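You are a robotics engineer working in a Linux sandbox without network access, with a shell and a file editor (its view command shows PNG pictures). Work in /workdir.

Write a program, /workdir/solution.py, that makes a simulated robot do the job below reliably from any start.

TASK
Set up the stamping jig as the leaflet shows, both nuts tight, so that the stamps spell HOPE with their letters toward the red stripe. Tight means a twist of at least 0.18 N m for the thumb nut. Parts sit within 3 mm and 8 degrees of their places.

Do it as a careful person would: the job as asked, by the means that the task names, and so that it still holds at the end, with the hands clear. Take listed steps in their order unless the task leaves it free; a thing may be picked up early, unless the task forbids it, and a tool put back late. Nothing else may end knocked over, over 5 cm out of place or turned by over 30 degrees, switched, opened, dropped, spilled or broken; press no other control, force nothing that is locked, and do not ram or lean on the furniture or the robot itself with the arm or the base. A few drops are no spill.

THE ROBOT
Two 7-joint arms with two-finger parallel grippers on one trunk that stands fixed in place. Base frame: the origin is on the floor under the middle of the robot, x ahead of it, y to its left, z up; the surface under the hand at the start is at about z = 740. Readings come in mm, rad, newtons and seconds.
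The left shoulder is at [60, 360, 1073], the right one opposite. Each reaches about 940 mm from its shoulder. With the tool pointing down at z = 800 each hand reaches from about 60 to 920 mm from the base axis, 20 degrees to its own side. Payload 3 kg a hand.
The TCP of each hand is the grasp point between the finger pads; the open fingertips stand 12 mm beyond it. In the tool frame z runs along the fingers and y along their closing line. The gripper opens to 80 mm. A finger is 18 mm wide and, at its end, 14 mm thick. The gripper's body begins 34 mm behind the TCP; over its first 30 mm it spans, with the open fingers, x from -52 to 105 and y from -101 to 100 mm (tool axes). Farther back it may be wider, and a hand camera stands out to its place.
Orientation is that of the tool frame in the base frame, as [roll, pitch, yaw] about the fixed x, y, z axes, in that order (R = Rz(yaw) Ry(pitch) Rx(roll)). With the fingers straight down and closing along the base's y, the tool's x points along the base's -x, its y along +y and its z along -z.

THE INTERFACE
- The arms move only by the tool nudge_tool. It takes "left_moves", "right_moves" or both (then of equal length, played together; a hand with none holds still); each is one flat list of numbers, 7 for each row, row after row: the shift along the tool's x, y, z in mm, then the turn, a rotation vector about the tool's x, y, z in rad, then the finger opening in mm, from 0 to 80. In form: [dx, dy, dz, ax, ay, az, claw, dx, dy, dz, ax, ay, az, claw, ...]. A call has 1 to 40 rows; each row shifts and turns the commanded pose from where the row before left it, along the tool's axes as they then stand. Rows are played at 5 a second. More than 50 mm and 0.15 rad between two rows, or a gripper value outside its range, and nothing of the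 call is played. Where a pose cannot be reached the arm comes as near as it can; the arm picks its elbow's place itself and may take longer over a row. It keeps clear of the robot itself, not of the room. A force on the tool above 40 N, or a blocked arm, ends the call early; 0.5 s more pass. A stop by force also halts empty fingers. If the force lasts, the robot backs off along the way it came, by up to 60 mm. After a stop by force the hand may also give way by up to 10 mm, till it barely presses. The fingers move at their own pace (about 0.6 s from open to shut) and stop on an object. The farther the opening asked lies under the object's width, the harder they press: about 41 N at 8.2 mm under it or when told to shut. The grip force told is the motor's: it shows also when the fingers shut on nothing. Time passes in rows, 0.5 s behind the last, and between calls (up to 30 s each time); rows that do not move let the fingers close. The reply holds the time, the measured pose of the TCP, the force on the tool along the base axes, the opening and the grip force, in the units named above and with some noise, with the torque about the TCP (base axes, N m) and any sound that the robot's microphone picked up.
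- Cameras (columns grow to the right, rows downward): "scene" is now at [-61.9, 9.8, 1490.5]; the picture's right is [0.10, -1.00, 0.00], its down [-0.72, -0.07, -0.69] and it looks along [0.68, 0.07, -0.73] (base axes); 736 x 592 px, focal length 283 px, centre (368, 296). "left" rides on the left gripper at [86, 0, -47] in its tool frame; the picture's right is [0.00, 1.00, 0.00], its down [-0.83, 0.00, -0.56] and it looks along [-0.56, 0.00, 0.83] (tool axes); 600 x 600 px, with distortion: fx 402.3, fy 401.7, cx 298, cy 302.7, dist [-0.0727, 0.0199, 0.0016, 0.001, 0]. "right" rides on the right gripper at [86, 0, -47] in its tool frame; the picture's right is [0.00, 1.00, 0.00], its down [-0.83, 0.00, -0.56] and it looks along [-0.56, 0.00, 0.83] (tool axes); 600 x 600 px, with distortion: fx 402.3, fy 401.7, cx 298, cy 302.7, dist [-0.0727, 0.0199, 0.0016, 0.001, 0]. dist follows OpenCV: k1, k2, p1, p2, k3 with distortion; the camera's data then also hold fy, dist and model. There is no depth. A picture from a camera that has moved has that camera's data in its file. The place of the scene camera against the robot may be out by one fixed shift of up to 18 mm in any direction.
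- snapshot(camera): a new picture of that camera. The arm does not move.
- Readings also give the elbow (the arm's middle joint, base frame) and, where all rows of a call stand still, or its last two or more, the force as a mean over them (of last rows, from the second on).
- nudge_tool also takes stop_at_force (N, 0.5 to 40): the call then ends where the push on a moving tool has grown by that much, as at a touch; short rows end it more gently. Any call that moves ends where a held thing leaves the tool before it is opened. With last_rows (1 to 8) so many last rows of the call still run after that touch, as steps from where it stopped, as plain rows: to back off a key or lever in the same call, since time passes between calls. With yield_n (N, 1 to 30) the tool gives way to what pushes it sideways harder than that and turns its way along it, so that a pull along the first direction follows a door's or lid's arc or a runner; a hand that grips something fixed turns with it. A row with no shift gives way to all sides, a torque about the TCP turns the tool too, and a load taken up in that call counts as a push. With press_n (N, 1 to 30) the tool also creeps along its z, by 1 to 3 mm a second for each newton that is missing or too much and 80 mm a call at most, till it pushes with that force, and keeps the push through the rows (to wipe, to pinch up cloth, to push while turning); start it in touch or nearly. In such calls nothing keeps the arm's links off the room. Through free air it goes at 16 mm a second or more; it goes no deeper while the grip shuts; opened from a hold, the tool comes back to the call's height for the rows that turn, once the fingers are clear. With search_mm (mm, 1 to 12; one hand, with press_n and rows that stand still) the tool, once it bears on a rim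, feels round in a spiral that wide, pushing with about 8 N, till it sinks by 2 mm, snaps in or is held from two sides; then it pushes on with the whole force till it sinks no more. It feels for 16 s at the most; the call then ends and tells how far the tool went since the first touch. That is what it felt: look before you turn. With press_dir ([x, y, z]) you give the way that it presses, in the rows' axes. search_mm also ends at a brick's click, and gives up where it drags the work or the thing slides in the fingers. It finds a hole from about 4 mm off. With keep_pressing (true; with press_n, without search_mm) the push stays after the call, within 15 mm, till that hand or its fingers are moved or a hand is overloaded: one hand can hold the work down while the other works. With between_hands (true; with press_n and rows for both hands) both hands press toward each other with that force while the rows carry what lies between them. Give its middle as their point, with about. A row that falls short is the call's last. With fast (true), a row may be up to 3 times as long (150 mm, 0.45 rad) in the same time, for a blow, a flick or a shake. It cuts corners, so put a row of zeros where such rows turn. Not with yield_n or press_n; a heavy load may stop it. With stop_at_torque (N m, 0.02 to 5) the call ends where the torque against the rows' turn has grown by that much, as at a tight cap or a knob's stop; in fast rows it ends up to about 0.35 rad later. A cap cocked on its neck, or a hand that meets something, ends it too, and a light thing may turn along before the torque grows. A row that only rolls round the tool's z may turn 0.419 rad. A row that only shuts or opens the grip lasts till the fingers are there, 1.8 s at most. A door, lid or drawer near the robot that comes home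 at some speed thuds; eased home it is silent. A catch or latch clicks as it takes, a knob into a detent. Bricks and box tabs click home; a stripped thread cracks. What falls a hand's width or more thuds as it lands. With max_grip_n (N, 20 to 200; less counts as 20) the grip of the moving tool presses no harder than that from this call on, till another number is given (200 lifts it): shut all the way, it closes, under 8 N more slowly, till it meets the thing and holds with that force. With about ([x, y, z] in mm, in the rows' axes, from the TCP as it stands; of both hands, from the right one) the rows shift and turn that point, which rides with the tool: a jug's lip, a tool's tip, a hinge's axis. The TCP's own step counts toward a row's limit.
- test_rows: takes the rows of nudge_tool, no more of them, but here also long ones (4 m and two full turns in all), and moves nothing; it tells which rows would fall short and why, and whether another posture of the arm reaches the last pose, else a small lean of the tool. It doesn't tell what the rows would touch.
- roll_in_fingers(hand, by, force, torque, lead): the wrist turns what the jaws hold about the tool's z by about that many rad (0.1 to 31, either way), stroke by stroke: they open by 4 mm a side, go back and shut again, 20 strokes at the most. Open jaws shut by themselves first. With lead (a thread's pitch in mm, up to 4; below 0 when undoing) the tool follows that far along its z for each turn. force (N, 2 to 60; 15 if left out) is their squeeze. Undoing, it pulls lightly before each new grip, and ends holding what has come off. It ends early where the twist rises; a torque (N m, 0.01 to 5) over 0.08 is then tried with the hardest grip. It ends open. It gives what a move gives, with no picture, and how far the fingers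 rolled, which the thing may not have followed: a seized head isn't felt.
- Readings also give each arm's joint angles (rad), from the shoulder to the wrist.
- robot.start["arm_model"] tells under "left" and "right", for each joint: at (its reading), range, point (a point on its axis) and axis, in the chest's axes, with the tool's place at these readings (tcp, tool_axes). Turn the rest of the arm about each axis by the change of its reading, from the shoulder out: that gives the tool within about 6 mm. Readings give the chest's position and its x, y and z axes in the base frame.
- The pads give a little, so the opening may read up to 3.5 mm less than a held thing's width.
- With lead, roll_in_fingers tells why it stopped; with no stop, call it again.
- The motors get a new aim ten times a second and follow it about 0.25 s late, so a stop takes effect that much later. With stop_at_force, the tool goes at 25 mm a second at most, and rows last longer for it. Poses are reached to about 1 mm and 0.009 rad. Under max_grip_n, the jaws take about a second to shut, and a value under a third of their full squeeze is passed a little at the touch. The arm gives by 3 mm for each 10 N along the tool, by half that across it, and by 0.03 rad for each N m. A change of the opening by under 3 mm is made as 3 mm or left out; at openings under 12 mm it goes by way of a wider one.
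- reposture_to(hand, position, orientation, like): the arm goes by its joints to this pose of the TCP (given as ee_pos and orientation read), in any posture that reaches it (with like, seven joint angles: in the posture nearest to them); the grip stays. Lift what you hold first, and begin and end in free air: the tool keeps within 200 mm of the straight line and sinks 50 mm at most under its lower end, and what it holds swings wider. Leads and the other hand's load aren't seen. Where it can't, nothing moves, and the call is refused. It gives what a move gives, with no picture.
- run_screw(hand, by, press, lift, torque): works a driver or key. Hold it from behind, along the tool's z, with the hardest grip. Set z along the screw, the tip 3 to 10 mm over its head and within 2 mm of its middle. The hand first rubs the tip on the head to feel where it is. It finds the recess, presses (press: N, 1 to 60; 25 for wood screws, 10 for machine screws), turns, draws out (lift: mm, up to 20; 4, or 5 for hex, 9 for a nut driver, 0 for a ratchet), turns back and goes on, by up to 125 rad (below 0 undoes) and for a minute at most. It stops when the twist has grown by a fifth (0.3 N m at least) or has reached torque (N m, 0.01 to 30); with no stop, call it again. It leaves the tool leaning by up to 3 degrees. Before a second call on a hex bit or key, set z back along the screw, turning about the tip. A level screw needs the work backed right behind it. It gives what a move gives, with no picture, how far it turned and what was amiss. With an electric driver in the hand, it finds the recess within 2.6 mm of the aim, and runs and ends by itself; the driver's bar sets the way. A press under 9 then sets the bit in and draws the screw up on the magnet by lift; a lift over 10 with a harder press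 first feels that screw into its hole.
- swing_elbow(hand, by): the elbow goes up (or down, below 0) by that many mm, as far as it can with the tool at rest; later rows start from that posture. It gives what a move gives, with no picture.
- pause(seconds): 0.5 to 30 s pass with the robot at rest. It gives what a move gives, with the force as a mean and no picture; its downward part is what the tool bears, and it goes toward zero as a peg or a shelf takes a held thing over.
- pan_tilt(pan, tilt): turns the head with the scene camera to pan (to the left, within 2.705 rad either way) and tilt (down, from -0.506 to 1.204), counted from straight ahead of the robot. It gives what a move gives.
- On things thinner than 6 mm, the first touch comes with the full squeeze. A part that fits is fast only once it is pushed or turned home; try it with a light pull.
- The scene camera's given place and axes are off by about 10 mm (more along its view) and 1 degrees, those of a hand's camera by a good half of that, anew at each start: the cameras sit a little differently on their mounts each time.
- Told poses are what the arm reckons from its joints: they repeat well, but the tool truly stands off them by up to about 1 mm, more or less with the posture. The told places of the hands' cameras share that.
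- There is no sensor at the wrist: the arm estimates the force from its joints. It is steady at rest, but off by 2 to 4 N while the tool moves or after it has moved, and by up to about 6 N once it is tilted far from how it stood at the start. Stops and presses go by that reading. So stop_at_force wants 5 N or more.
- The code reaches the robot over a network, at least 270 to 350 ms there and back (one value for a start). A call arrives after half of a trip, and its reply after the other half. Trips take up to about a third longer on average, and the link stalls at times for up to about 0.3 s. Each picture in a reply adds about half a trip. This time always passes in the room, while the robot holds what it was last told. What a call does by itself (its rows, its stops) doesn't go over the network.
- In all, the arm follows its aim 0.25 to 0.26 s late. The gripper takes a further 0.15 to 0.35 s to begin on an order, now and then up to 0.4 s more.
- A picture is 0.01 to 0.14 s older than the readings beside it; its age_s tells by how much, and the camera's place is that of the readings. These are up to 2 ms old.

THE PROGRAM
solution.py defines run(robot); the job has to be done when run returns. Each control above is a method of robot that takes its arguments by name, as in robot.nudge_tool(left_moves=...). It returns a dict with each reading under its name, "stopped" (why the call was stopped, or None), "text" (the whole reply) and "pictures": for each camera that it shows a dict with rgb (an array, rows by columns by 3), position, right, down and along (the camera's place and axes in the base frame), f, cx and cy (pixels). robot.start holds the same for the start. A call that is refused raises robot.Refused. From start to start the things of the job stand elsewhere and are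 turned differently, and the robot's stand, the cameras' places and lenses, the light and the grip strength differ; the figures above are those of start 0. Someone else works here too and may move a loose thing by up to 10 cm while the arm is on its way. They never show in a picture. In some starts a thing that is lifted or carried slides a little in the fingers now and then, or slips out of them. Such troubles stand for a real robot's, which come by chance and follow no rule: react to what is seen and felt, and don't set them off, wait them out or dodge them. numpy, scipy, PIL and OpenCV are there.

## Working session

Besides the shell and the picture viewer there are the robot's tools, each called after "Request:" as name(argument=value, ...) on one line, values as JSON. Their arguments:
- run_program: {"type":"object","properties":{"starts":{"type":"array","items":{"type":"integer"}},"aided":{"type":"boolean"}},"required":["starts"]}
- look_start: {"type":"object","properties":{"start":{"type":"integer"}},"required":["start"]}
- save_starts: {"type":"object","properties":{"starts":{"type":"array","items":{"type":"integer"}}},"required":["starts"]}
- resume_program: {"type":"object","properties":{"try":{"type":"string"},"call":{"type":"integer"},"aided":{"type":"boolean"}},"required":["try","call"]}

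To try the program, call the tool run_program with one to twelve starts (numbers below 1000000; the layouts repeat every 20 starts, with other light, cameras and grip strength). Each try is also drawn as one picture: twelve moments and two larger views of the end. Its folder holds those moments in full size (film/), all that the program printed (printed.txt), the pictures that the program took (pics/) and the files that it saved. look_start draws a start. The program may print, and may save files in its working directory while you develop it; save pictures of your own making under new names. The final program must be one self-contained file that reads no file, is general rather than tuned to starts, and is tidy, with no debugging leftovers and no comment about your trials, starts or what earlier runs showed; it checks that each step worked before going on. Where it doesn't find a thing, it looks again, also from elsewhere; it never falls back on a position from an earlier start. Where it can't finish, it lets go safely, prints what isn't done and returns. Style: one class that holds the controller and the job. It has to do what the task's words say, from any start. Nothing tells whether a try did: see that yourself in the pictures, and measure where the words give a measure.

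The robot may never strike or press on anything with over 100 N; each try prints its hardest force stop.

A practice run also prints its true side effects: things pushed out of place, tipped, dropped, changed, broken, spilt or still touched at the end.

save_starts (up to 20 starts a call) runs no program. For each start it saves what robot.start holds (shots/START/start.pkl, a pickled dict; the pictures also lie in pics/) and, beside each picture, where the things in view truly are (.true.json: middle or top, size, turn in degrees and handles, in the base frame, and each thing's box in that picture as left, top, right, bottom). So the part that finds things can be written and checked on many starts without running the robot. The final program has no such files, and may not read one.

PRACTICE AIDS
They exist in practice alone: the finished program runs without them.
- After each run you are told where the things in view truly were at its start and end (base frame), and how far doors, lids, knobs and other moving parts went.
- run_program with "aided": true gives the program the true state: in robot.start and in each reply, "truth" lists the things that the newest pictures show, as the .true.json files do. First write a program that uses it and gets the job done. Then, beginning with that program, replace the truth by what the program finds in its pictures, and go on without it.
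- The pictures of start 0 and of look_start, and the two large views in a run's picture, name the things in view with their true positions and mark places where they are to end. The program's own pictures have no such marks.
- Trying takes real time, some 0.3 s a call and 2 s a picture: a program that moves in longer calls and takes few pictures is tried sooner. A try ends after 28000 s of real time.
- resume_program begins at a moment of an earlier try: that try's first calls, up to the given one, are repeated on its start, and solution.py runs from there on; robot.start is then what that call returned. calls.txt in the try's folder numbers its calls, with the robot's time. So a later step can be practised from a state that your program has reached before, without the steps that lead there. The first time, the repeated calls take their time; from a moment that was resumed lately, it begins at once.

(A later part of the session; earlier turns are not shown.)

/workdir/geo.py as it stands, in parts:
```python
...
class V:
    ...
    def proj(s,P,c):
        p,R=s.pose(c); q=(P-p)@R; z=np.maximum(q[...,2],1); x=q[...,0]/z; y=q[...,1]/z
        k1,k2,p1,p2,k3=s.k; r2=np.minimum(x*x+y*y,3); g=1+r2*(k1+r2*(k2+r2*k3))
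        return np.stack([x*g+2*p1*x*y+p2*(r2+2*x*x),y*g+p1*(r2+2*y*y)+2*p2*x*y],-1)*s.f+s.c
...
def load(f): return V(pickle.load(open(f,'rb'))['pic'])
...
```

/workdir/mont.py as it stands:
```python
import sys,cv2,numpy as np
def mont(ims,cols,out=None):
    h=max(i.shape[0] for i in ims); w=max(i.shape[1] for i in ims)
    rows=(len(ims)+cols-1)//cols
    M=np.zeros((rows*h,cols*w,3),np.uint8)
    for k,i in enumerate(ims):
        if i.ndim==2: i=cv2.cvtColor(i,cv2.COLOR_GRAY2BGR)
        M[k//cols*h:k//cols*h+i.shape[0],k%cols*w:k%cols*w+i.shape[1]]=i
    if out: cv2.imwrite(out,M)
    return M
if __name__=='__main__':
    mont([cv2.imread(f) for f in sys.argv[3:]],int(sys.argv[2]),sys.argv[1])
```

View /workdir/v/a.png

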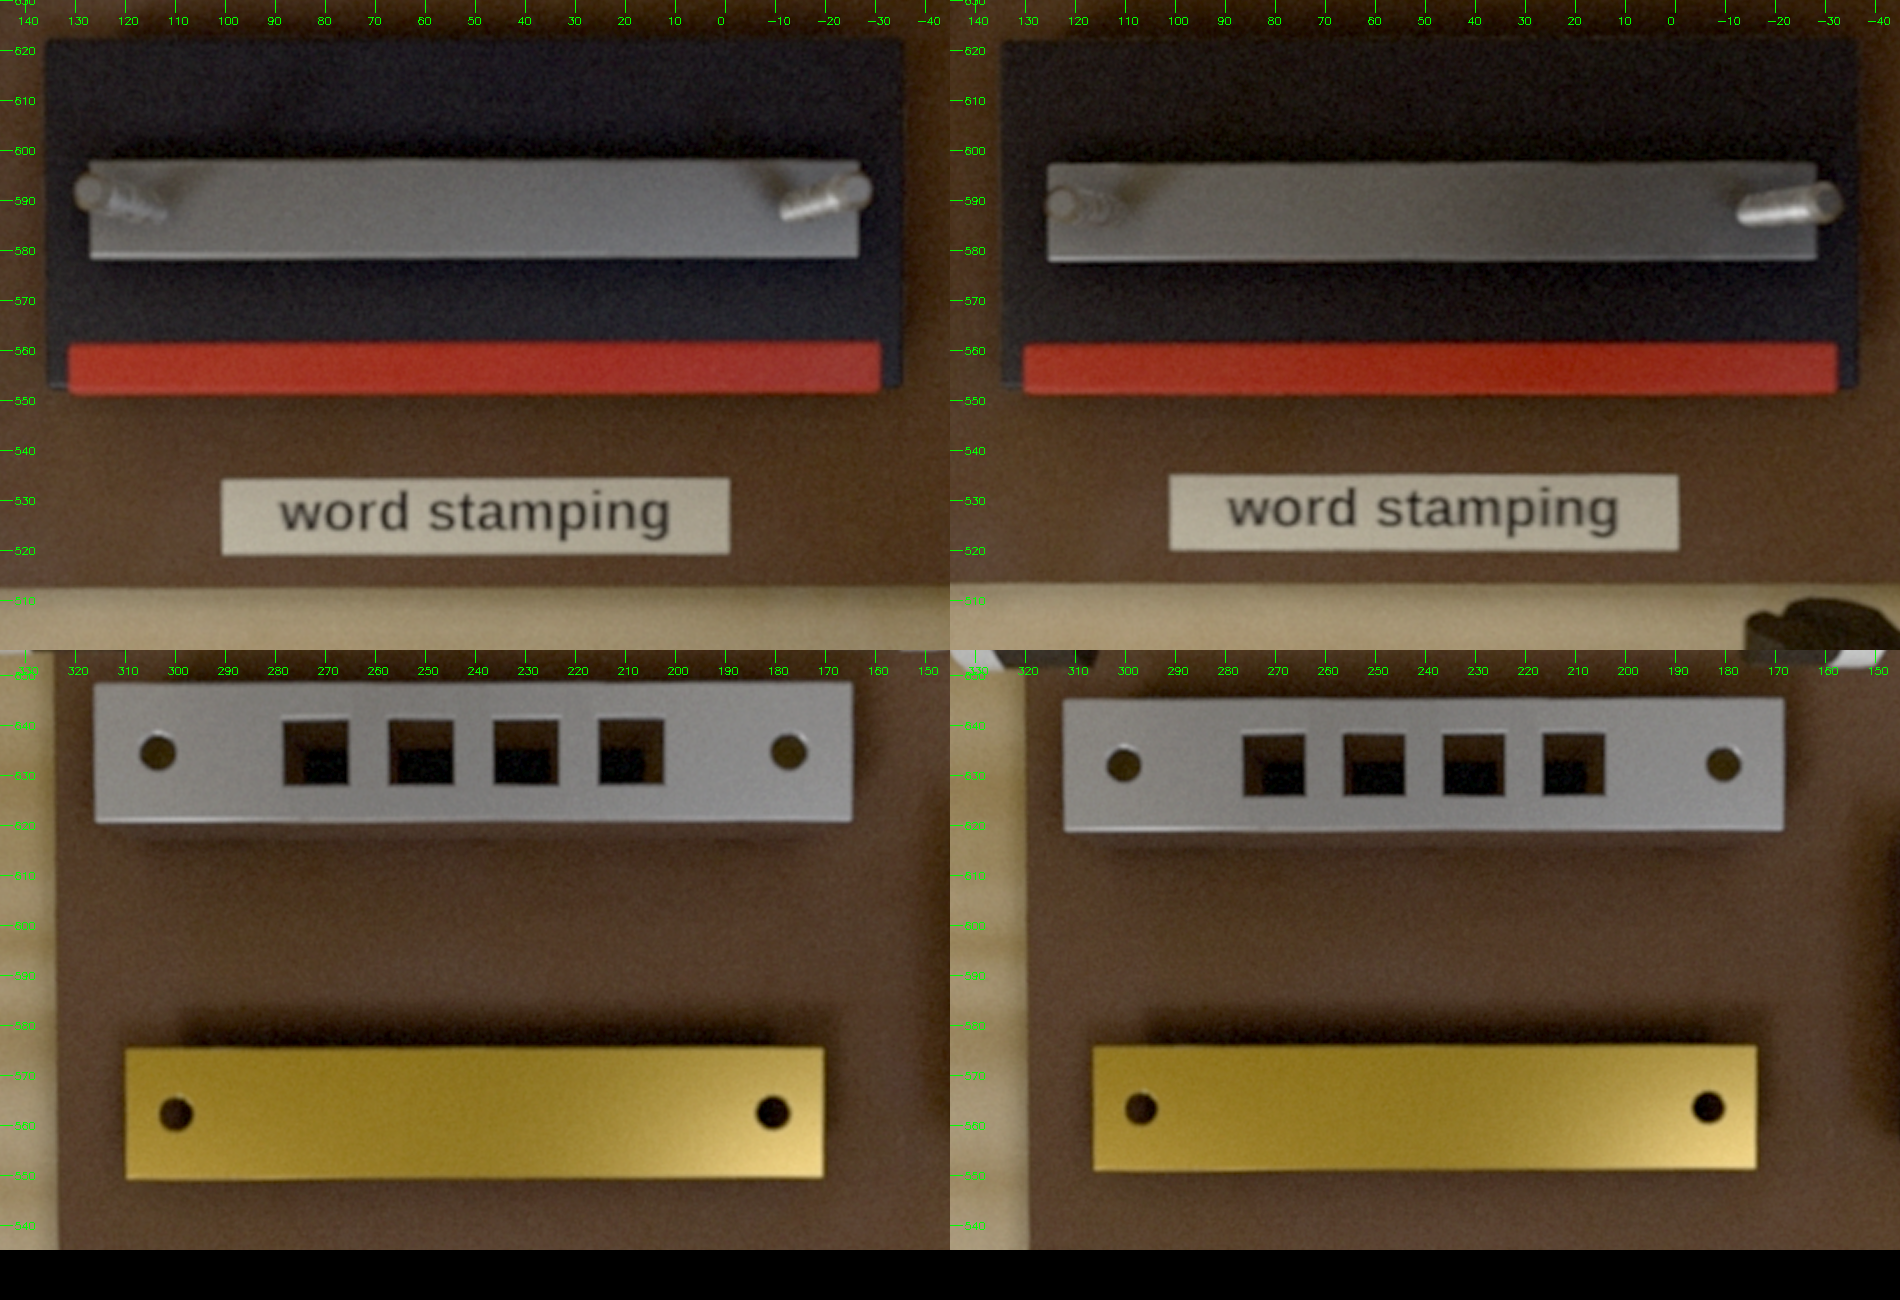

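```bash
cd /workdir; cat > t3.py <<'E'
from geo import *
vs=[load(f'runs/003_start1/cal{i}.pkl') for i in range(12)]
c=np.load('c1.npy'); c[3:]=Rot.from_rotvec(c[3:]).as_rotvec(); print(c)
F={'label':('r',[523,50,8,55,749.2],1),'anvil':('r',[587,50,9,72,776.5],1),'stripe':('r',[556,50,5,80,766],2),
'plate':('r',[562,240,13,70,760.5],1),'guide':('r',[632,240,13,72,769],1),
'ph1':('c',[562,300,3.4,760.5],-1),'ph2':('c',[562,180,3.4,760.5],-1),'gh1':('c',[632,300,3.4,769],-1),'gh2':('c',[632,180,3.4,769],-1),
'board':('r',[617,50,110,280,749],-1)}
for k,y in enumerate([270,250,230,210]): F[f'sq{k}']=('r',[632,y,6.4,6.4,769],-1)
def pts(t,p,name):
    if t=='r':
        x,y,a,b,z=p; P=[];N=[];S=[]
        na={'board':40,'label':5,'anvil':5,'stripe':3,'plate':7,'guide':7}.get(name,3); nb={'board':100,'label':25,'anvil':30,'stripe':30,'plate':30,'guide':30}.get(name,3)
        for k,s in enumerate((1,-1)):
            for u in (np.arange(nb)+1)/(nb+1)*2-1: P.append([x+s*a,y+u*b,z]);N.append([s,0,0]);S.append(k)
            for u in (np.arange(na)+1)/(na+1)*2-1: P.append([x+u*a,y+s*b,z]);N.append([0,s,0]);S.append(k+2)
        return np.array(P),np.array(N,float),np.array(S)
    x,y,r,z=p; a=np.arange(12)*np.pi/6; N=np.c_[np.cos(a),np.sin(a),0*a]; return np.array([x,y,z])+r*N,N,0*a
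def meas(v,c,P,N,pol,L):
    uv=v.proj(P,c); T=np.cross(N,[0,0,1.]); t=v.proj(P+T*.1,c)-uv; t/=np.linalg.norm(t,axis=1)[:,None]+1e-9
    n=np.c_[t[:,1],-t[:,0]]; n*=np.sign(np.sum(n*(v.proj(P+N*.1,c)-uv),1))[:,None]
    s=np.arange(-L-2,L+2.01,.25)
    im=v.img.mean(2) if abs(pol)==1 else v.img[...,0]-v.img[...,1]
    pr=0
    for o in (-1,0,1):
        q=uv[:,None]+s[None,:,None]*n[:,None]+o*t[:,None]
        pr=pr+map_coordinates(im,[q[...,1],q[...,0]],order=1,mode='nearest')/3
    g=-np.sign(pol)*gaussian_filter1d(pr,2.5,axis=1,order=1)*4
    i=np.argmax(g[:,8:-8],1)+8; k=np.arange(len(i)); a,b,d=g[k,i-1],g[k,i],g[k,i+1]
    off=s[i]+.25*np.clip((a-d)/(2*(a-2*b+d)-1e-9),-1,1)
    ok=(b>4)&(abs(off)<L-.2)&(uv>8).all(1)&(uv<592).all(1)&~((uv[:,1]>415)&((uv[:,0]<170)|(uv[:,0]>430)))
    return uv+off[:,None]*n,n,ok
x=np.concatenate([c,[0]]+[f[1] for f in F.values()]); idx={};a=7
for k,f in F.items(): idx[k]=slice(a,a+len(f[1])); a+=len(f[1])
nx=len(x); x=np.r_[x,np.zeros(6*len(vs))]
for L in (4,2.5,2):
    M=[]
    for i,v in enumerate(vs):
        for k,f in F.items():
            P,N,S=pts(f[0],x[idx[k]],k); q,n,ok=meas(v,x[:6]+x[nx+6*i:nx+6*i+6],P,N,f[2],L)
            if k=='stripe': ok&=(v.p0-P).__mul__(N).sum(1)<0
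            if ok.sum()>2: M.append((i,k,q,n,ok,S))
    def res(x,parts=False):
        o=[]; PP={k:pts(f[0],x[idx[k]],k)[0] for k,f in F.items()}
        for i,k,q,n,ok,S in M:
            o.append(np.sum((vs[i].proj(PP[k][ok],x[:6]+x[nx+6*i:nx+6*i+6])-q[ok])*n[ok],1)+x[6]*np.sign(F[k][2]))
        if parts: return o
        return np.concatenate(o+[(x[nx:].reshape(-1,6)/[.2,.2,.2,.0006,.0006,.0006]).ravel()*.5])
    r=least_squares(res,x,loss='cauchy',f_scale=.3,x_scale='jac',max_nfev=12); x=r.x; print(L,np.median(abs(r.fun)),len(r.fun))
print(x[:7]); 
for k in F: print(k,x[idx[k]].round(2))
np.set_printoptions(suppress=True)
print((x[nx:].reshape(-1,6)*[1,1,1,1e3,1e3,1e3]).round(2)); np.save('c1.npy',x[:6])
o=res(x,True)
for (i,k,q,n,ok,S),e in zip(M,o):
    if k in('anvil','label','stripe','plate','guide'): print(i,k,[round(float(np.median(e[S[ok]==s])),2) if (S[ok]==s).sum()>1 else None for s in range(4)],end='; ')
E
time python3 t3.py
```

```text
[-1.50078483e+00 -3.94926970e+00 -8.02894765e+00 -1.60555116e-02
  8.22613930e-04 -8.08181436e-03]
4 0.19356560815641907 4260
2.5 0.1826261803869825 4148
2 0.1342246153306354 4144
[-1.56027532e+00 -3.74907489e+00 -8.08646872e+00 -1.37618799e-02
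  5.61476247e-04 -5.66991099e-03  3.57940210e-01]
label [523.12  49.99   7.97  54.91 749.18]
anvil [586.88  50.06   9.02  71.96 776.38]
stripe [558.93  50.05   2.44  79.38 768.76]
plate [561.94 239.93  13.03  69.93 760.06]
guide [631.85 239.95  13.07  71.91 768.92]
ph1 [561.85 299.89   3.49 760.32]
ph2 [561.9  179.93   3.42 760.12]
gh1 [631.76 299.92   3.51 769.05]
gh2 [631.82 179.97   3.45 768.97]
board [617.4   49.64 110.14 280.12 748.68]
sq0 [631.75 270.36   6.38   5.97 769.16]
sq1 [631.9  249.92   6.38   6.42 768.92]
sq2 [631.77 229.94   6.34   6.43 769.04]
sq3 [631.79 209.92   6.35   6.45 769.08]
[[ 0.28 -0.02  0.6   0.63  0.19  0.84]
 [ 0.05  0.3   0.23  1.37 -0.67 -0.21]
 [ 0.17  0.33  0.38  0.93 -0.97 -0.15]
 [-0.08  0.11 -0.01  1.7   0.35  0.72]
 [-0.19  0.62 -0.36  4.21  0.17  0.05]
 [-0.2   0.31 -0.08  2.98  0.69 -0.3 ]
 [ 0.39  0.02  0.9   1.85  1.12  0.55]
 [ 0.07  0.48  0.17  1.28 -0.32  0.05]
 [-0.    0.11  0.06  1.43 -0.25  0.61]
 [ 0.05  0.14 -0.44  2.   -1.39  0.2 ]
 [-0.22  0.44 -0.3   1.91  0.11 -0.19]
 [-0.01  0.23  0.22  2.64 -0.19  1.07]]
0 label [0.0, -0.05, 0.02, 0.71]; 0 anvil [-0.16, -0.17, 0.09, 0.53]; 0 stripe [-0.08, None, 0.02, 0.54]; 0 plate [-0.18, -0.26, None, 0.03]; 0 guide [-0.15, -0.26, None, 0.01]; 1 label [0.0, 0.01, 0.21, 0.06]; 1 anvil [0.1, -0.08, 0.06, 0.01]; 1 stripe [None, None, 0.25, 0.01]; 1 plate [-0.13, -0.15, None, -0.04]; 1 guide [None, 0.18, None, 0.09]; 2 label [-0.02, 0.04, 0.24, -0.13]; 2 anvil [-0.01, -0.13, 0.16, -0.04]; 2 stripe [-0.02, None, 0.05, -0.04]; 2 plate [None, -0.27, None, -0.34]; 2 guide [-0.18, -0.04, None, 0.03]; 3 label [-0.0, 0.0, -0.2, 0.33]; 3 anvil [-0.02, -0.03, -0.17, -0.35]; 3 stripe [0.01, None, -0.01, -0.09]; 3 plate [-0.13, -0.11, None, 0.03]; 3 guide [0.03, -0.22, None, 0.03]; 4 label [0.02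, 0.01, -0.4, -0.09]; 4 anvil [0.17, 0.38, 0.09, -0.17]; 4 plate [None, None, None, -0.07]; 4 guide [None, None, None, 0.17]; 5 label [0.04, -0.04, -0.07, -0.04]; 5 anvil [-0.08, 0.09, -0.14, 0.06]; 5 stripe [None, None, -0.14, -0.34]; 5 plate [-0.01, -0.34, None, 0.17]; 5 guide [0.12, -0.26, None, 0.07]; 6 label [-0.04, -0.01, 0.02, 0.9]; 6 anvil [-0.33, -0.14, -0.1, 0.68]; 6 stripe [None, None, -0.09, 0.77]; 6 plate [-0.21, -0.33, None, -0.28]; 6 guide [0.1, -0.65, None, -0.05]; 7 label [-0.03, 0.05, 0.11, -0.12]; 7 anvil [0.04, 0.0, 0.12, 0.01]; 7 stripe [0.0, None, 0.12, -0.05]; 7 plate [-0.0, -0.21, None, -0.13]; 7 guide [-0.21, 0.01, None, -0.06]; 8 anvil [-0.06, None, -0.16, None]; 8 plate [-0.07, -0.14, 0.12, 0.3]; 8 guide [-0.02, -0.1, 0.1, 0.0]; 9 label [None, None, -0.68, None]; 9 anvil [None, None, 0.83, None]; 9 plate [0.38, 0.25, -0.06, -0.07]; 9 guide [0.11, -0.0, -0.22, -0.3]; 10 label [0.38, -0.43, 0.24, None]; 10 anvil [0.19, 0.19, 0.85, None]; 10 plate [0.43, 0.31, -0.14, -0.44]; 10 guide [0.11, 0.24, 0.02, -0.25]; 11 anvil [-0.31, -0.44, -0.49, None]; 11 plate [-0.23, -0.09, 0.05, 0.41]; 11 guide [-0.11, 0.04, 0.18, 0.21]; 
real	0m24.607s
user	0m27.594s
sys	0m0.196s
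```

```bash
cd /workdir; python3 - <<'E'
s=open('t3.py').read()
s=s.replace("r=least_squares(res,x,loss='cauchy',f_scale=.3,x_scale='jac',max_nfev=12); x=r.x; print(L,np.median(abs(r.fun)),len(r.fun))",
"""for it in range(3):
        r0=res(x); J=np.array([(res(x+np.eye(len(x))[j]*1e-5)-r0)/1e-5 for j in range(len(x))]).T
        d=np.zeros(len(x))
        for _ in range(10):
            e=r0+J@d; w=1/(1+(e/.4)**2); w[-6*len(vs):]=1
            d=-np.linalg.solve(J.T@(J*w[:,None])+1e-6*np.eye(len(x)),J.T@(w*r0))
        x=x+d
    print(L,np.median(abs(res(x))))""")
s=s.replace("x=np.concatenate([c,[0]]","x=np.concatenate([c,[0]*9]").replace("idx={};a=7","idx={};a=15; f0=vs[0].f.copy();c0=vs[0].c.copy();k0=np.array(vs[0].k); import sys; FREE=int(sys.argv[1])")
s=s.replace("        o=[]; PP","        for v in vs: v.f=f0+x[7:9]*FREE; v.c=c0+x[9:11]*FREE; v.k=k0+np.r_[x[11:15],0]*FREE\n        o=[]; PP")
s=s.replace("print(x[:7])","np.set_printoptions(suppress=True);print(x[:15].round(4))").replace("[556,50,5,80,766]","[556,50,5,80,768]").replace("np.save('c1.npy',x[:6])","")
open('t3.py','w').write(s)
E
python3 t3.py 0; echo; python3 t3.py 1
```

```text
[-1.56027532e+00 -3.74907489e+00 -8.08646872e+00 -1.37618799e-02
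  5.61476247e-04 -5.66991099e-03]
4 0.09935223237808133
2.5 0.09977079661295335
2 0.09973254694974776
[-1.4478 -2.5595 -8.4661 -0.0077 -0.0007 -0.0057  0.629   0.      0.
  0.      0.      0.      0.      0.      0.    ]
label [522.99  49.7    7.86  54.9  749.08]
anvil [586.96  49.73   8.88  71.88 776.52]
stripe [556.58  49.7    4.68  79.34 768.95]
plate [561.93 239.96  12.91  69.96 760.1 ]
guide [632.   239.95  12.92  71.92 768.75]
ph1 [561.84 300.05   3.63 760.34]
ph2 [561.89 179.82   3.58 760.2 ]
gh1 [631.95 300.03   3.63 768.85]
gh2 [631.96 179.84   3.61 768.84]
board [617.28  49.64 110.35 280.47 748.56]
sq0 [631.94 269.96   6.52   6.56 768.92]
sq1 [632.05 249.91   6.52   6.57 768.76]
sq2 [631.96 229.89   6.49   6.58 768.78]
sq3 [631.96 209.83   6.51   6.61 768.86]
[[ 0.01  0.02  0.14 -0.15  0.03  0.52]
 [-0.11  0.06  0.28 -0.13 -0.45 -0.47]
 [-0.06  0.09  0.03 -0.37 -0.07  0.37]
 [-0.11  0.07  0.03 -0.37  0.03 -0.36]
 [ 0.02  0.08 -0.08  0.08 -0.06 -0.57]
 [ 0.1   0.03  0.19 -0.33 -0.16 -0.54]
 [ 0.14 -0.03  0.09  0.38  0.43  0.66]
 [-0.03  0.09 -0.1  -0.5   0.22  0.13]
 [ 0.05 -0.14 -0.02  0.39  0.18  0.26]
 [-0.05 -0.23 -0.26  0.11 -0.16  0.04]
 [-0.    0.01 -0.22 -0.06 -0.24 -0.51]
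 [ 0.05 -0.05 -0.08  0.96  0.26  0.46]]
0 label [-0.04, -0.05, -0.0, -0.01]; 0 anvil [-0.08, -0.08, 0.07, -0.09]; 0 stripe [0.01, None, 0.01, -0.07]; 0 plate [-0.13, -0.17, None, 0.18]; 0 guide [0.02, -0.16, None, 0.04]; 1 label [-0.0, -0.04, 0.1, -0.04]; 1 anvil [-0.08, 0.02, 0.2, 0.08]; 1 stripe [None, -0.04, 0.05, 0.11]; 1 plate [-0.22, -0.1, None, -0.01]; 1 guide [None, 0.1, None, 0.1]; 2 label [-0.01, -0.02, 0.01, 0.0]; 2 anvil [-0.09, -0.09, 0.01, 0.02]; 2 stripe [-0.03, None, -0.04, -0.03]; 2 plate [None, -0.16, None, -0.23]; 2 guide [-0.02, -0.01, None, 0.11]; 3 label [-0.01, -0.01, 0.08, -0.02]; 3 anvil [-0.01, -0.05, -0.2, -0.36]; 3 stripe [0.04, None, -0.06, -0.08]; 3 plate [-0.22, -0.21, None, 0.11]; 3 guide [-0.17, -0.07, None, 0.13]; 4 label [0.05, 0.02, -0.2, 0.07]; 4 anvil [0.29, 0.24, -0.1, 0.27]; 4 stripe [None, 0.08, None, 0.13]; 4 plate [None, None, None, -0.18]; 4 guide [None, None, None, -0.07]; 5 label [0.01, 0.02, 0.12, -0.01]; 5 anvil [-0.01, -0.06, 0.04, 0.19]; 5 stripe [None, -0.01, 0.02, -0.05]; 5 plate [0.01, -0.5, None, 0.16]; 5 guide [-0.05, -0.35, None, 0.14]; 6 label [-0.02, 0.05, 0.03, -0.06]; 6 anvil [-0.1, -0.08, 0.03, -0.14]; 6 stripe [-0.05, None, -0.08, -0.04]; 6 plate [-0.12, -0.17, None, 0.01]; 6 guide [0.22, -0.37, None, 0.04]; 7 label [-0.05, 0.06, 0.04, 0.04]; 7 anvil [-0.0, -0.02, -0.04, 0.11]; 7 stripe [0.0, -0.08, 0.03, 0.02]; 7 plate [0.02, -0.05, None, -0.19]; 7 guide [-0.06, -0.03, None, 0.1]; 8 anvil [-0.04, None, -0.06, None]; 8 plate [-0.08, -0.23, -0.04, 0.02]; 8 guide [0.05, 0.01, 0.04, -0.09]; 9 label [None, None, -0.1, None]; 9 anvil [None, None, 0.27, None]; 9 plate [0.16, 0.3, 0.09, -0.06]; 9 guide [-0.07, -0.02, -0.18, -0.2]; 10 label [0.17, 0.02, -0.11, None]; 10 anvil [0.27, 0.22, -0.01, None]; 10 stripe [None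, 0.17, None, None]; 10 plate [0.39, 0.25, -0.06, -0.07]; 10 guide [0.04, 0.09, 0.04, -0.06]; 11 anvil [-0.17, -0.34, -0.17, None]; 11 stripe [0.01, None, None, None]; 11 plate [-0.08, -0.08, -0.05, 0.06]; 11 guide [0.06, 0.29, 0.15, 0.05]; 
[-1.56027532e+00 -3.74907489e+00 -8.08646872e+00 -1.37618799e-02
  5.61476247e-04 -5.66991099e-03]
4 0.09870278052309567
2.5 0.09743426882217421
2 0.09756096906722778
[-1.577  -2.4202 -8.8772 -0.0074  0.0002 -0.0056  0.6444  0.7521  0.6355
  0.0771  0.0657 -0.0007  0.0003 -0.0003  0.0004]
label [523.01  49.7    7.85  54.89 749.17]
anvil [586.96  49.73   8.87  71.85 776.65]
stripe [556.59  49.69   4.67  79.33 769.05]
plate [561.95 239.93  12.9   69.95 760.21]
guide [632.01 239.93  12.91  71.91 768.85]
ph1 [561.86 300.01   3.64 760.46]
ph2 [561.91 179.8    3.59 760.3 ]
gh1 [631.96 300.     3.64 768.96]
gh2 [631.97 179.83   3.62 768.93]
board [617.29  49.63 110.35 280.46 748.65]
sq0 [631.94 269.94   6.52   6.56 769.03]
sq1 [632.05 249.9    6.52   6.58 768.88]
sq2 [631.97 229.88   6.5    6.58 768.88]
sq3 [631.97 209.82   6.51   6.62 768.96]
[[ 0.02  0.02  0.11 -0.28 -0.02  0.35]
 [-0.11  0.05  0.33  0.07 -0.36 -0.58]
 [-0.07  0.08  0.01 -0.38 -0.07  0.3 ]
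 [-0.1   0.07  0.   -0.35  0.   -0.3 ]
 [ 0.03  0.08 -0.09 -0.11 -0.18 -0.25]
 [ 0.09  0.02  0.15 -0.19 -0.05 -0.39]
 [ 0.13 -0.01  0.05  0.21  0.39  0.52]
 [-0.03  0.09 -0.1  -0.41  0.19  0.09]
 [ 0.04 -0.15  0.01  0.29  0.18  0.28]
 [-0.05 -0.23 -0.2   0.39 -0.11  0.  ]
 [ 0.01  0.01 -0.2  -0.01 -0.18 -0.51]
 [ 0.03 -0.04 -0.07  0.76  0.19  0.5 ]]
0 label [-0.04, -0.06, 0.0, -0.04]; 0 anvil [-0.08, -0.08, 0.03, -0.07]; 0 stripe [0.0, None, 0.01, -0.07]; 0 plate [-0.13, -0.2, None, 0.18]; 0 guide [0.0, -0.12, None, 0.07]; 1 label [0.02, -0.05, 0.09, 0.04]; 1 anvil [-0.09, 0.03, 0.2, 0.15]; 1 stripe [None, -0.04, 0.08, 0.21]; 1 plate [-0.24, -0.09, None, -0.06]; 1 guide [None, 0.13, None, 0.06]; 2 label [0.01, -0.02, 0.0, -0.02]; 2 anvil [-0.08, -0.1, -0.0, -0.02]; 2 stripe [-0.02, None, -0.04, -0.05]; 2 plate [None, -0.14, None, -0.22]; 2 guide [-0.03, -0.01, None, 0.15]; 3 label [-0.03, -0.01, 0.05, 0.05]; 3 anvil [-0.02, -0.04, -0.23, -0.31]; 3 stripe [0.03, None, -0.07, -0.02]; 3 plate [-0.2, -0.27, None, 0.09]; 3 guide [-0.18, -0.07, None, 0.08]; 4 label [0.03, 0.04, -0.19, 0.08]; 4 anvil [0.29, 0.24, -0.14, 0.26]; 4 stripe [None, 0.09, None, 0.14]; 4 plate [None, None, None, -0.14]; 4 guide [None, None, None, -0.14]; 5 label [-0.02, 0.05, 0.08, -0.04]; 5 anvil [-0.04, -0.06, 0.01, 0.17]; 5 stripe [None, -0.01, -0.0, -0.14]; 5 plate [0.03, -0.53, None, 0.18]; 5 guide [-0.01, -0.4, None, 0.14]; 6 label [-0.02, 0.06, 0.03, -0.13]; 6 anvil [-0.07, -0.1, 0.0, -0.11]; 6 stripe [-0.04, None, -0.09, -0.05]; 6 plate [-0.14, -0.14, None, 0.02]; 6 guide [0.21, -0.31, None, 0.06]; 7 label [-0.04, 0.06, 0.05, 0.03]; 7 anvil [-0.01, -0.03, -0.04, 0.09]; 7 stripe [0.0, -0.06, 0.05, 0.03]; 7 plate [0.02, -0.04, None, -0.19]; 7 guide [-0.07, -0.03, None, 0.12]; 8 anvil [-0.09, None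, 0.02, None]; 8 plate [-0.08, -0.22, -0.02, -0.01]; 8 guide [0.05, 0.02, 0.04, -0.05]; 9 label [None, None, -0.07, None]; 9 anvil [None, None, 0.27, None]; 9 plate [0.19, 0.29, 0.1, 0.01]; 9 guide [-0.08, -0.02, -0.15, -0.16]; 10 label [0.17, -0.01, -0.08, None]; 10 anvil [0.27, 0.22, 0.01, None]; 10 stripe [None, 0.16, None, None]; 10 plate [0.35, 0.27, -0.08, -0.05]; 10 guide [0.03, 0.09, 0.02, -0.08]; 11 anvil [-0.19, -0.32, -0.11, None]; 11 stripe [-0.03, None, None, None]; 11 plate [-0.08, -0.07, -0.04, 0.03]; 11 guide [0.07, 0.29, 0.16, 0.1]; 
```

```bash
cd /workdir; cat > base.py <<'E'
import numpy as np, cv2, pickle
from scipy.spatial.transform import Rotation as Rot
np.set_printoptions(suppress=True,precision=3)
DOWN = np.diag([-1.0, 1.0, -1.0])
def Rz(a): return Rot.from_rotvec([0,0,a]).as_matrix()
def Ry(a): return Rot.from_rotvec([0,a,0]).as_matrix()
def Rx(a): return Rot.from_rotvec([a,0,0]).as_matrix()
H=np.pi/2
class Base:
    def __init__(s, robot):
        s.r = robot; s.last = robot.start
        s.grip = {h: robot.start[h+'_width'] if robot.start[h+'_finger_force']<5 else 0 for h in ('left','right')}
        s.cmd={h:s.pose(h) for h in ('left','right')}
    def pose(s,h):
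        return np.array(s.last[h+'_ee_pos'],float), Rot.from_euler('xyz',s.last[h+'_orientation']).as_matrix()
    def rows(s,h,p,R,g,step=40,ang=0.14):
        p0,R0=s.cmd[h]
        rv=Rot.from_matrix(R0.T@R).as_rotvec()
        n=int(max(1,np.ceil(np.linalg.norm(p-p0)/step),np.ceil(np.linalg.norm(rv)/ang)))
        out=[];Rc=R0
        for i in range(n):
            out.append(list(Rc.T@(p-p0)/n)+list(rv/n)+[g])
            Rc=Rc@Rot.from_rotvec(rv/n).as_matrix()
        return out
    def show(s,h,p,R,tag=''):
        p1,R1=s.pose(h)
        print(tag,h,'->',np.round(p,1),'err',np.round(p1-p,1),np.round(Rot.from_matrix(R1@R.T).as_rotvec(),3),'F',s.last[h+'_force'],'T',s.last[h+'_wrist_torque'],'w',s.last[h+'_width'],s.last[h+'_finger_force'],s.last['stopped'],'t',s.last['time_s'])
        ex={k:v for k,v in s.last.items() if not k.startswith(('left_','right_','chest','head','left j','right j')) and k not in('stopped','text','time_s','truth','pictures')}
        if ex: print('    ',ex)
    def move(s,h,p=None,R=None,g=None,step=40,hold=1,**kw):
        p0,R0=s.cmd[h]
        p=p0 if p is None else np.array(p,float); R=R0 if R is None else R
        if g is not None: s.grip[h]=g
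        rows=s.rows(h,p,R,s.grip[h],step)+[[0]*6+[s.grip[h]]]*hold
        for i in range(0,len(rows),40):
            s.last=s.r.nudge_tool(**{h+'_moves':[float(x) for r in rows[i:i+40] for x in r]},**kw)
            if s.last['stopped']: break
        s.cmd[h]=s.pose(h) if s.last['stopped'] or 'press_n' in kw else (p,R)
        s.show(h,p,R)
        return s.last
    def fine(s,h,p,R,tol=0.3,rtol=0.004):
        p=np.array(p,float); s.move(h,p,R)
        for i in range(8):
            p1,R1=s.pose(h); e=p-p1; r=Rot.from_matrix(R@R1.T).as_rotvec()
            if np.linalg.norm(e[:2])<tol and abs(r).max()<rtol: break
            pc,Rc=s.cmd[h]; s.move(h,pc+e*.7,Rot.from_rotvec(r*.7).as_matrix()@Rc,hold=0)
        print('fine',i,e,r)
    def rel(s,h,d,**kw): return s.move(h,s.cmd[h][0]+d,**kw)
    def truth(s,key):
        print('TRUTH',[(t['name'],t['centre'],t['yaw'],t['tilt'],t['foot_top_z']) for t in s.tr if key in t['name']])
    def snap(s,h,name):
        r=s.r.snapshot(camera=h)
        pic=r['pictures'][h]; s.tr=r.get('truth',[])
        d={k:v for k,v in s.last.items() if k!='pictures'}
        pickle.dump(dict(pic=pic,rd=d,truth=s.tr),open(name+'.pkl','wb'))
        cv2.imwrite(name+'.png',pic['rgb'][:,:,::-1])
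        return r
E
cat base.py > solution.py; cat >> solution.py <<'E'
def run(robot):
    b=Base(robot); L='left'; R='right'
    RL=Rz(-H)@DOWN; RR=Rz(H)@DOWN
    b.move(R,[560,-350,1000],DOWN)
    b.move(L,[562,240,850],RL,44)
    b.move(L,[562,240,790]); b.snap(L,'p0')
    b.fine(L,[562,240,767],RL); b.move(L,g=0,hold=3)
    b.rel(L,[0,0,70]); b.snap(L,'p1'); b.truth('plate')
    b.move(L,[587,50,840]); b.fine(L,[587,50,818],RL); b.snap(L,'p2'); b.truth('plate')
    b.rel(L,[0,0,-12],step=2,stop_at_force=6); b.snap(L,'p3'); b.truth('plate')
    b.rel(L,[0,0,-25],step=2,stop_at_force=6); b.snap(L,'p4'); b.truth('plate')
    b.move(L,g=40,hold=3); b.rel(L,[0,0,70]); b.snap(L,'p5'); b.truth('plate')
    b.move(L,[632,240,850],RL,44)
    b.move(L,[632,240,790]); b.snap(L,'g0')
    b.fine(L,[632,240,767],RL); b.move(L,g=0,hold=3)
    b.rel(L,[0,0,70]); b.snap(L,'g1'); b.truth('guide')
    b.move(L,[587,50,840]); b.fine(L,[587,50,828],RL); b.snap(L,'g2'); b.truth('guide')
    b.rel(L,[0,0,-12],step=2,stop_at_force=6); b.snap(L,'g3'); b.truth('guide')
    b.rel(L,[0,0,-25],step=2,stop_at_force=6); b.snap(L,'g4'); b.truth('guide')
    b.move(L,g=40,hold=3); b.rel(L,[0,0,70]); b.snap(L,'g5'); b.truth('guide')
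    b.move(L,[560,350,950],DOWN)
    b.move(R,[599,-166,880],DOWN,44); b.move(R,[599,-166,790],step=5,stop_at_force=5); b.snap(R,'n0')
    b.move(R,[599,-166,764],step=5,stop_at_force=5); b.snap(R,'n1')
    b.move(R,g=0,hold=3);  b.rel(R,[0,0,90]); b.snap(R,'n2'); b.truth('nut')
    b.move(R,[587,-10,850]); b.fine(R,[587,-10,825],DOWN); b.snap(R,'n3'); b.truth('nut')
    b.rel(R,[0,0,-12],step=1,stop_at_force=6); b.snap(R,'n4'); b.truth('nut')
    for i in range(3):
        b.last=robot.roll_in_fingers(hand=R,by=31 if i else 6.3,lead=1.0,torque=0.25); print(b.last['text']); b.cmd[R]=b.pose(R)
        b.snap(R,f'n{5+i}'); b.truth('nut')
    b.move(R,g=50,hold=2); b.rel(R,[0,0,70]); b.snap(R,'n8'); b.truth('')
E
```

```text
(no output)
```

Request:
run_program(starts=[1], aided=true)

```text
start 1: the program ran to its end; ended at 96 s after 61 calls; force stops 0; side effects: none; picture: runs/004_start1/film.png
truly, at the start (base frame, mm): brass name plate middle [562.0, 240.0, 760.0], turned -90.0 degrees; stamp guide middle [632.0, 240.0, 759.0], turned -90.0 degrees; blue letter stamp middle [652.0, -155.0, 785.0], turned -90.0 degrees; yellow letter stamp middle [652.0, -75.0, 785.0], turned -90.0 degrees; green letter stamp middle [652.0, -195.0, 785.0], turned -90.0 degrees; orange letter stamp middle [652.0, -115.0, 785.0], turned -90.0 degrees; thumb nut middle [696.0, -147.0, 756.0], turned 71.0 degrees; thumb nut middle [599.0, -166.0, 756.0], turned 28.0 degrees; stamping jig middle [587.0, 50.0, 777.0], turned -90.0 degrees; stamping jig leaflet middle [862.0, 46.0, 873.0], turned -89.0 degrees; brown job board middle [617.0, 50.0, 755.0], turned -90.0 degrees
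truly, at the end (base frame, mm): brass name plate middle [587.0, 50.0, 778.0], turned -90.0 degrees; stamp guide middle [587.0, 50.0, 788.0], turned -90.0 degrees; blue letter stamp middle [652.0, -155.0, 785.0], turned -90.0 degrees; yellow letter stamp middle [652.0, -75.0, 785.0], turned -90.0 degrees; green letter stamp middle [652.0, -195.0, 785.0], turned -90.0 degrees; orange letter stamp middle [652.0, -115.0, 785.0], turned -90.0 degrees; thumb nut middle [696.0, -147.0, 756.0], turned 71.0 degrees; thumb nut middle [599.0, -166.0, 756.0], turned 28.0 degrees; stamping jig middle [587.0, 50.0, 777.0], turned -90.0 degrees; brown job board middle [617.0, 50.0, 755.0], turned -90.0 degrees; stamping jig leaflet middle [862.0, 46.0, 873.0], turned -89.0 degrees
truly, parts that move: teal mailer left inner wall turns from 90 (shut) to 0 (open) degrees: -0 at the start, -0 to -0 on the way, -0 at the end; teal mailer left lid wing turns from 90 (shut) to 0 (open) degrees: 0 at the start, 0 to 0 on the way, 0 at the end; teal mailer left wall top turns from 90 (shut) to 0 (open) degrees: -0 at the start, -0 to -0 on the way, -0 at the end; teal mailer left back ear turns from 90 (shut) to 0 (open) degrees: 0 at the start, 0 to 0 on the way, 0 at the end
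 23.0
right_joint angles: [0.476, 0.62, 0.113, 1.888, -0.105, 0.639, 0.653]
right_elbow: [278.0, -237.1, 1283.1]
chest position: [-0.1, -0.0, 1073.0]
chest axes: [[1.0, 0.0, 0.0], [0.0, 1.0, 0.0], [0.0, 0.0, 1.0]]
head pan, tilt: [0.108, 0.836]
fingers rolled: 0.0
strokes: 0
stopped: the jaws are shut, and hold nothing
TRUTH [('thumb nut', [696.0, -147.0, 756.0], 71.0, 0, [749.0, 763.0]), ('thumb nut', [599.0, -166.0, 756.0], 28.0, 0, [749.0, 763.0])]
time_s: 90.7
left_ee_pos: [559.6, 350.2, 950.1]
left_orientation: [-3.14, -0.001, 3.136]
left_force: [1.0, -1.8, -1.2]
left_mean force: [1.03, -1.84, -1.25]
left_wrist_torque: [0.15, 0.2, 0.21]
left_width: 39.8
left_finger_force: 0.0
left_joint angles: [0.101, 0.033, -0.082, 2.372, 0.007, 0.737, 0.009]
left_elbow: [153.1, 357.0, 1386.0]
right_ee_pos: [587.2, -9.9, 817.0]
right_orientation: [3.138, -0.002, -3.141]
right_force: [0.9, -0.3, 0.4]
right_mean force: [0.98, -0.25, 0.36]
right_wrist_torque: [0.14, -0.04, 0.2]
right_width: 0.0
right_finger_force: 22.9
right_joint angles: [0.476, 0.62, 0.113, 1.888, -0.105, 0.639, 0.653]
right_elbow: [278.0, -237.1, 1283.1]
chest position: [-0.1, -0.0, 1073.0]
chest axes: [[1.0, 0.0, 0.0], [0.0, 1.0, 0.0], [0.0, 0.0, 1.0]]
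head pan, tilt: [0.108, 0.836]
fingers rolled: 0.0
strokes: 0
stopped: the jaws are shut, and hold nothing
TRUTH [('thumb nut', [696.0, -147.0, 756.0], 71.0, 0, [749.0, 763.0]), ('thumb nut', [599.0, -166.0, 756.0], 28.0, 0, [749.0, 763.0])]
 right -> [587.2  -9.9 817. ] err [ 0.   0.  -0.1] [0. 0. 0.] F [1.0, -0.4, 0.4] T [0.16, -0.04, 0.2] w 50.2 0.1 None t 93.4
 right -> [587.2  -9.9 887. ] err [-0.1  0.  -0.1] [0. 0. 0.] F [-0.1, 1.3, 0.5] T [-0.05, -0.27, 0.18] w 50.2 0.2 None t 94.9
TRUTH [('brass name plate', [587.0, 50.0, 778.0], -90.0, 0, [777.0, 778.0]), ('stamp guide', [587.0, 50.0, 788.0], -90.0, 0, [778.0, 798.0]), ('blue letter stamp', [652.0, -155.0, 785.0], -90.0, 0, [749.0, 821.0]), ('yellow letter stamp', [652.0, -75.0, 785.0], -90.0, 0, [749.0, 821.0]), ('green letter stamp', [652.0, -195.0, 785.0], -90.0, 0, [749.0, 821.0]), ('orange letter stamp', [652.0, -115.0, 785.0], -90.0, 0, [749.0, 821.0]), ('thumb nut', [696.0, -147.0, 756.0], 71.0, 0, [749.0, 763.0]), ('thumb nut', [599.0, -166.0, 756.0], 28.0, 0, [749.0, 763.0]), ('stamping jig', [587.0, 50.0, 777.0], -90.0, 0, [749.0, 806.0]), ('brown job board', [617.0, 50.0, 755.0], -90.0, 0, [740.0, 771.0]), ('stamping jig leaflet', [862.0, 46.0, 873.0], -89.0, 0, [740.0, 1005.0])]
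```

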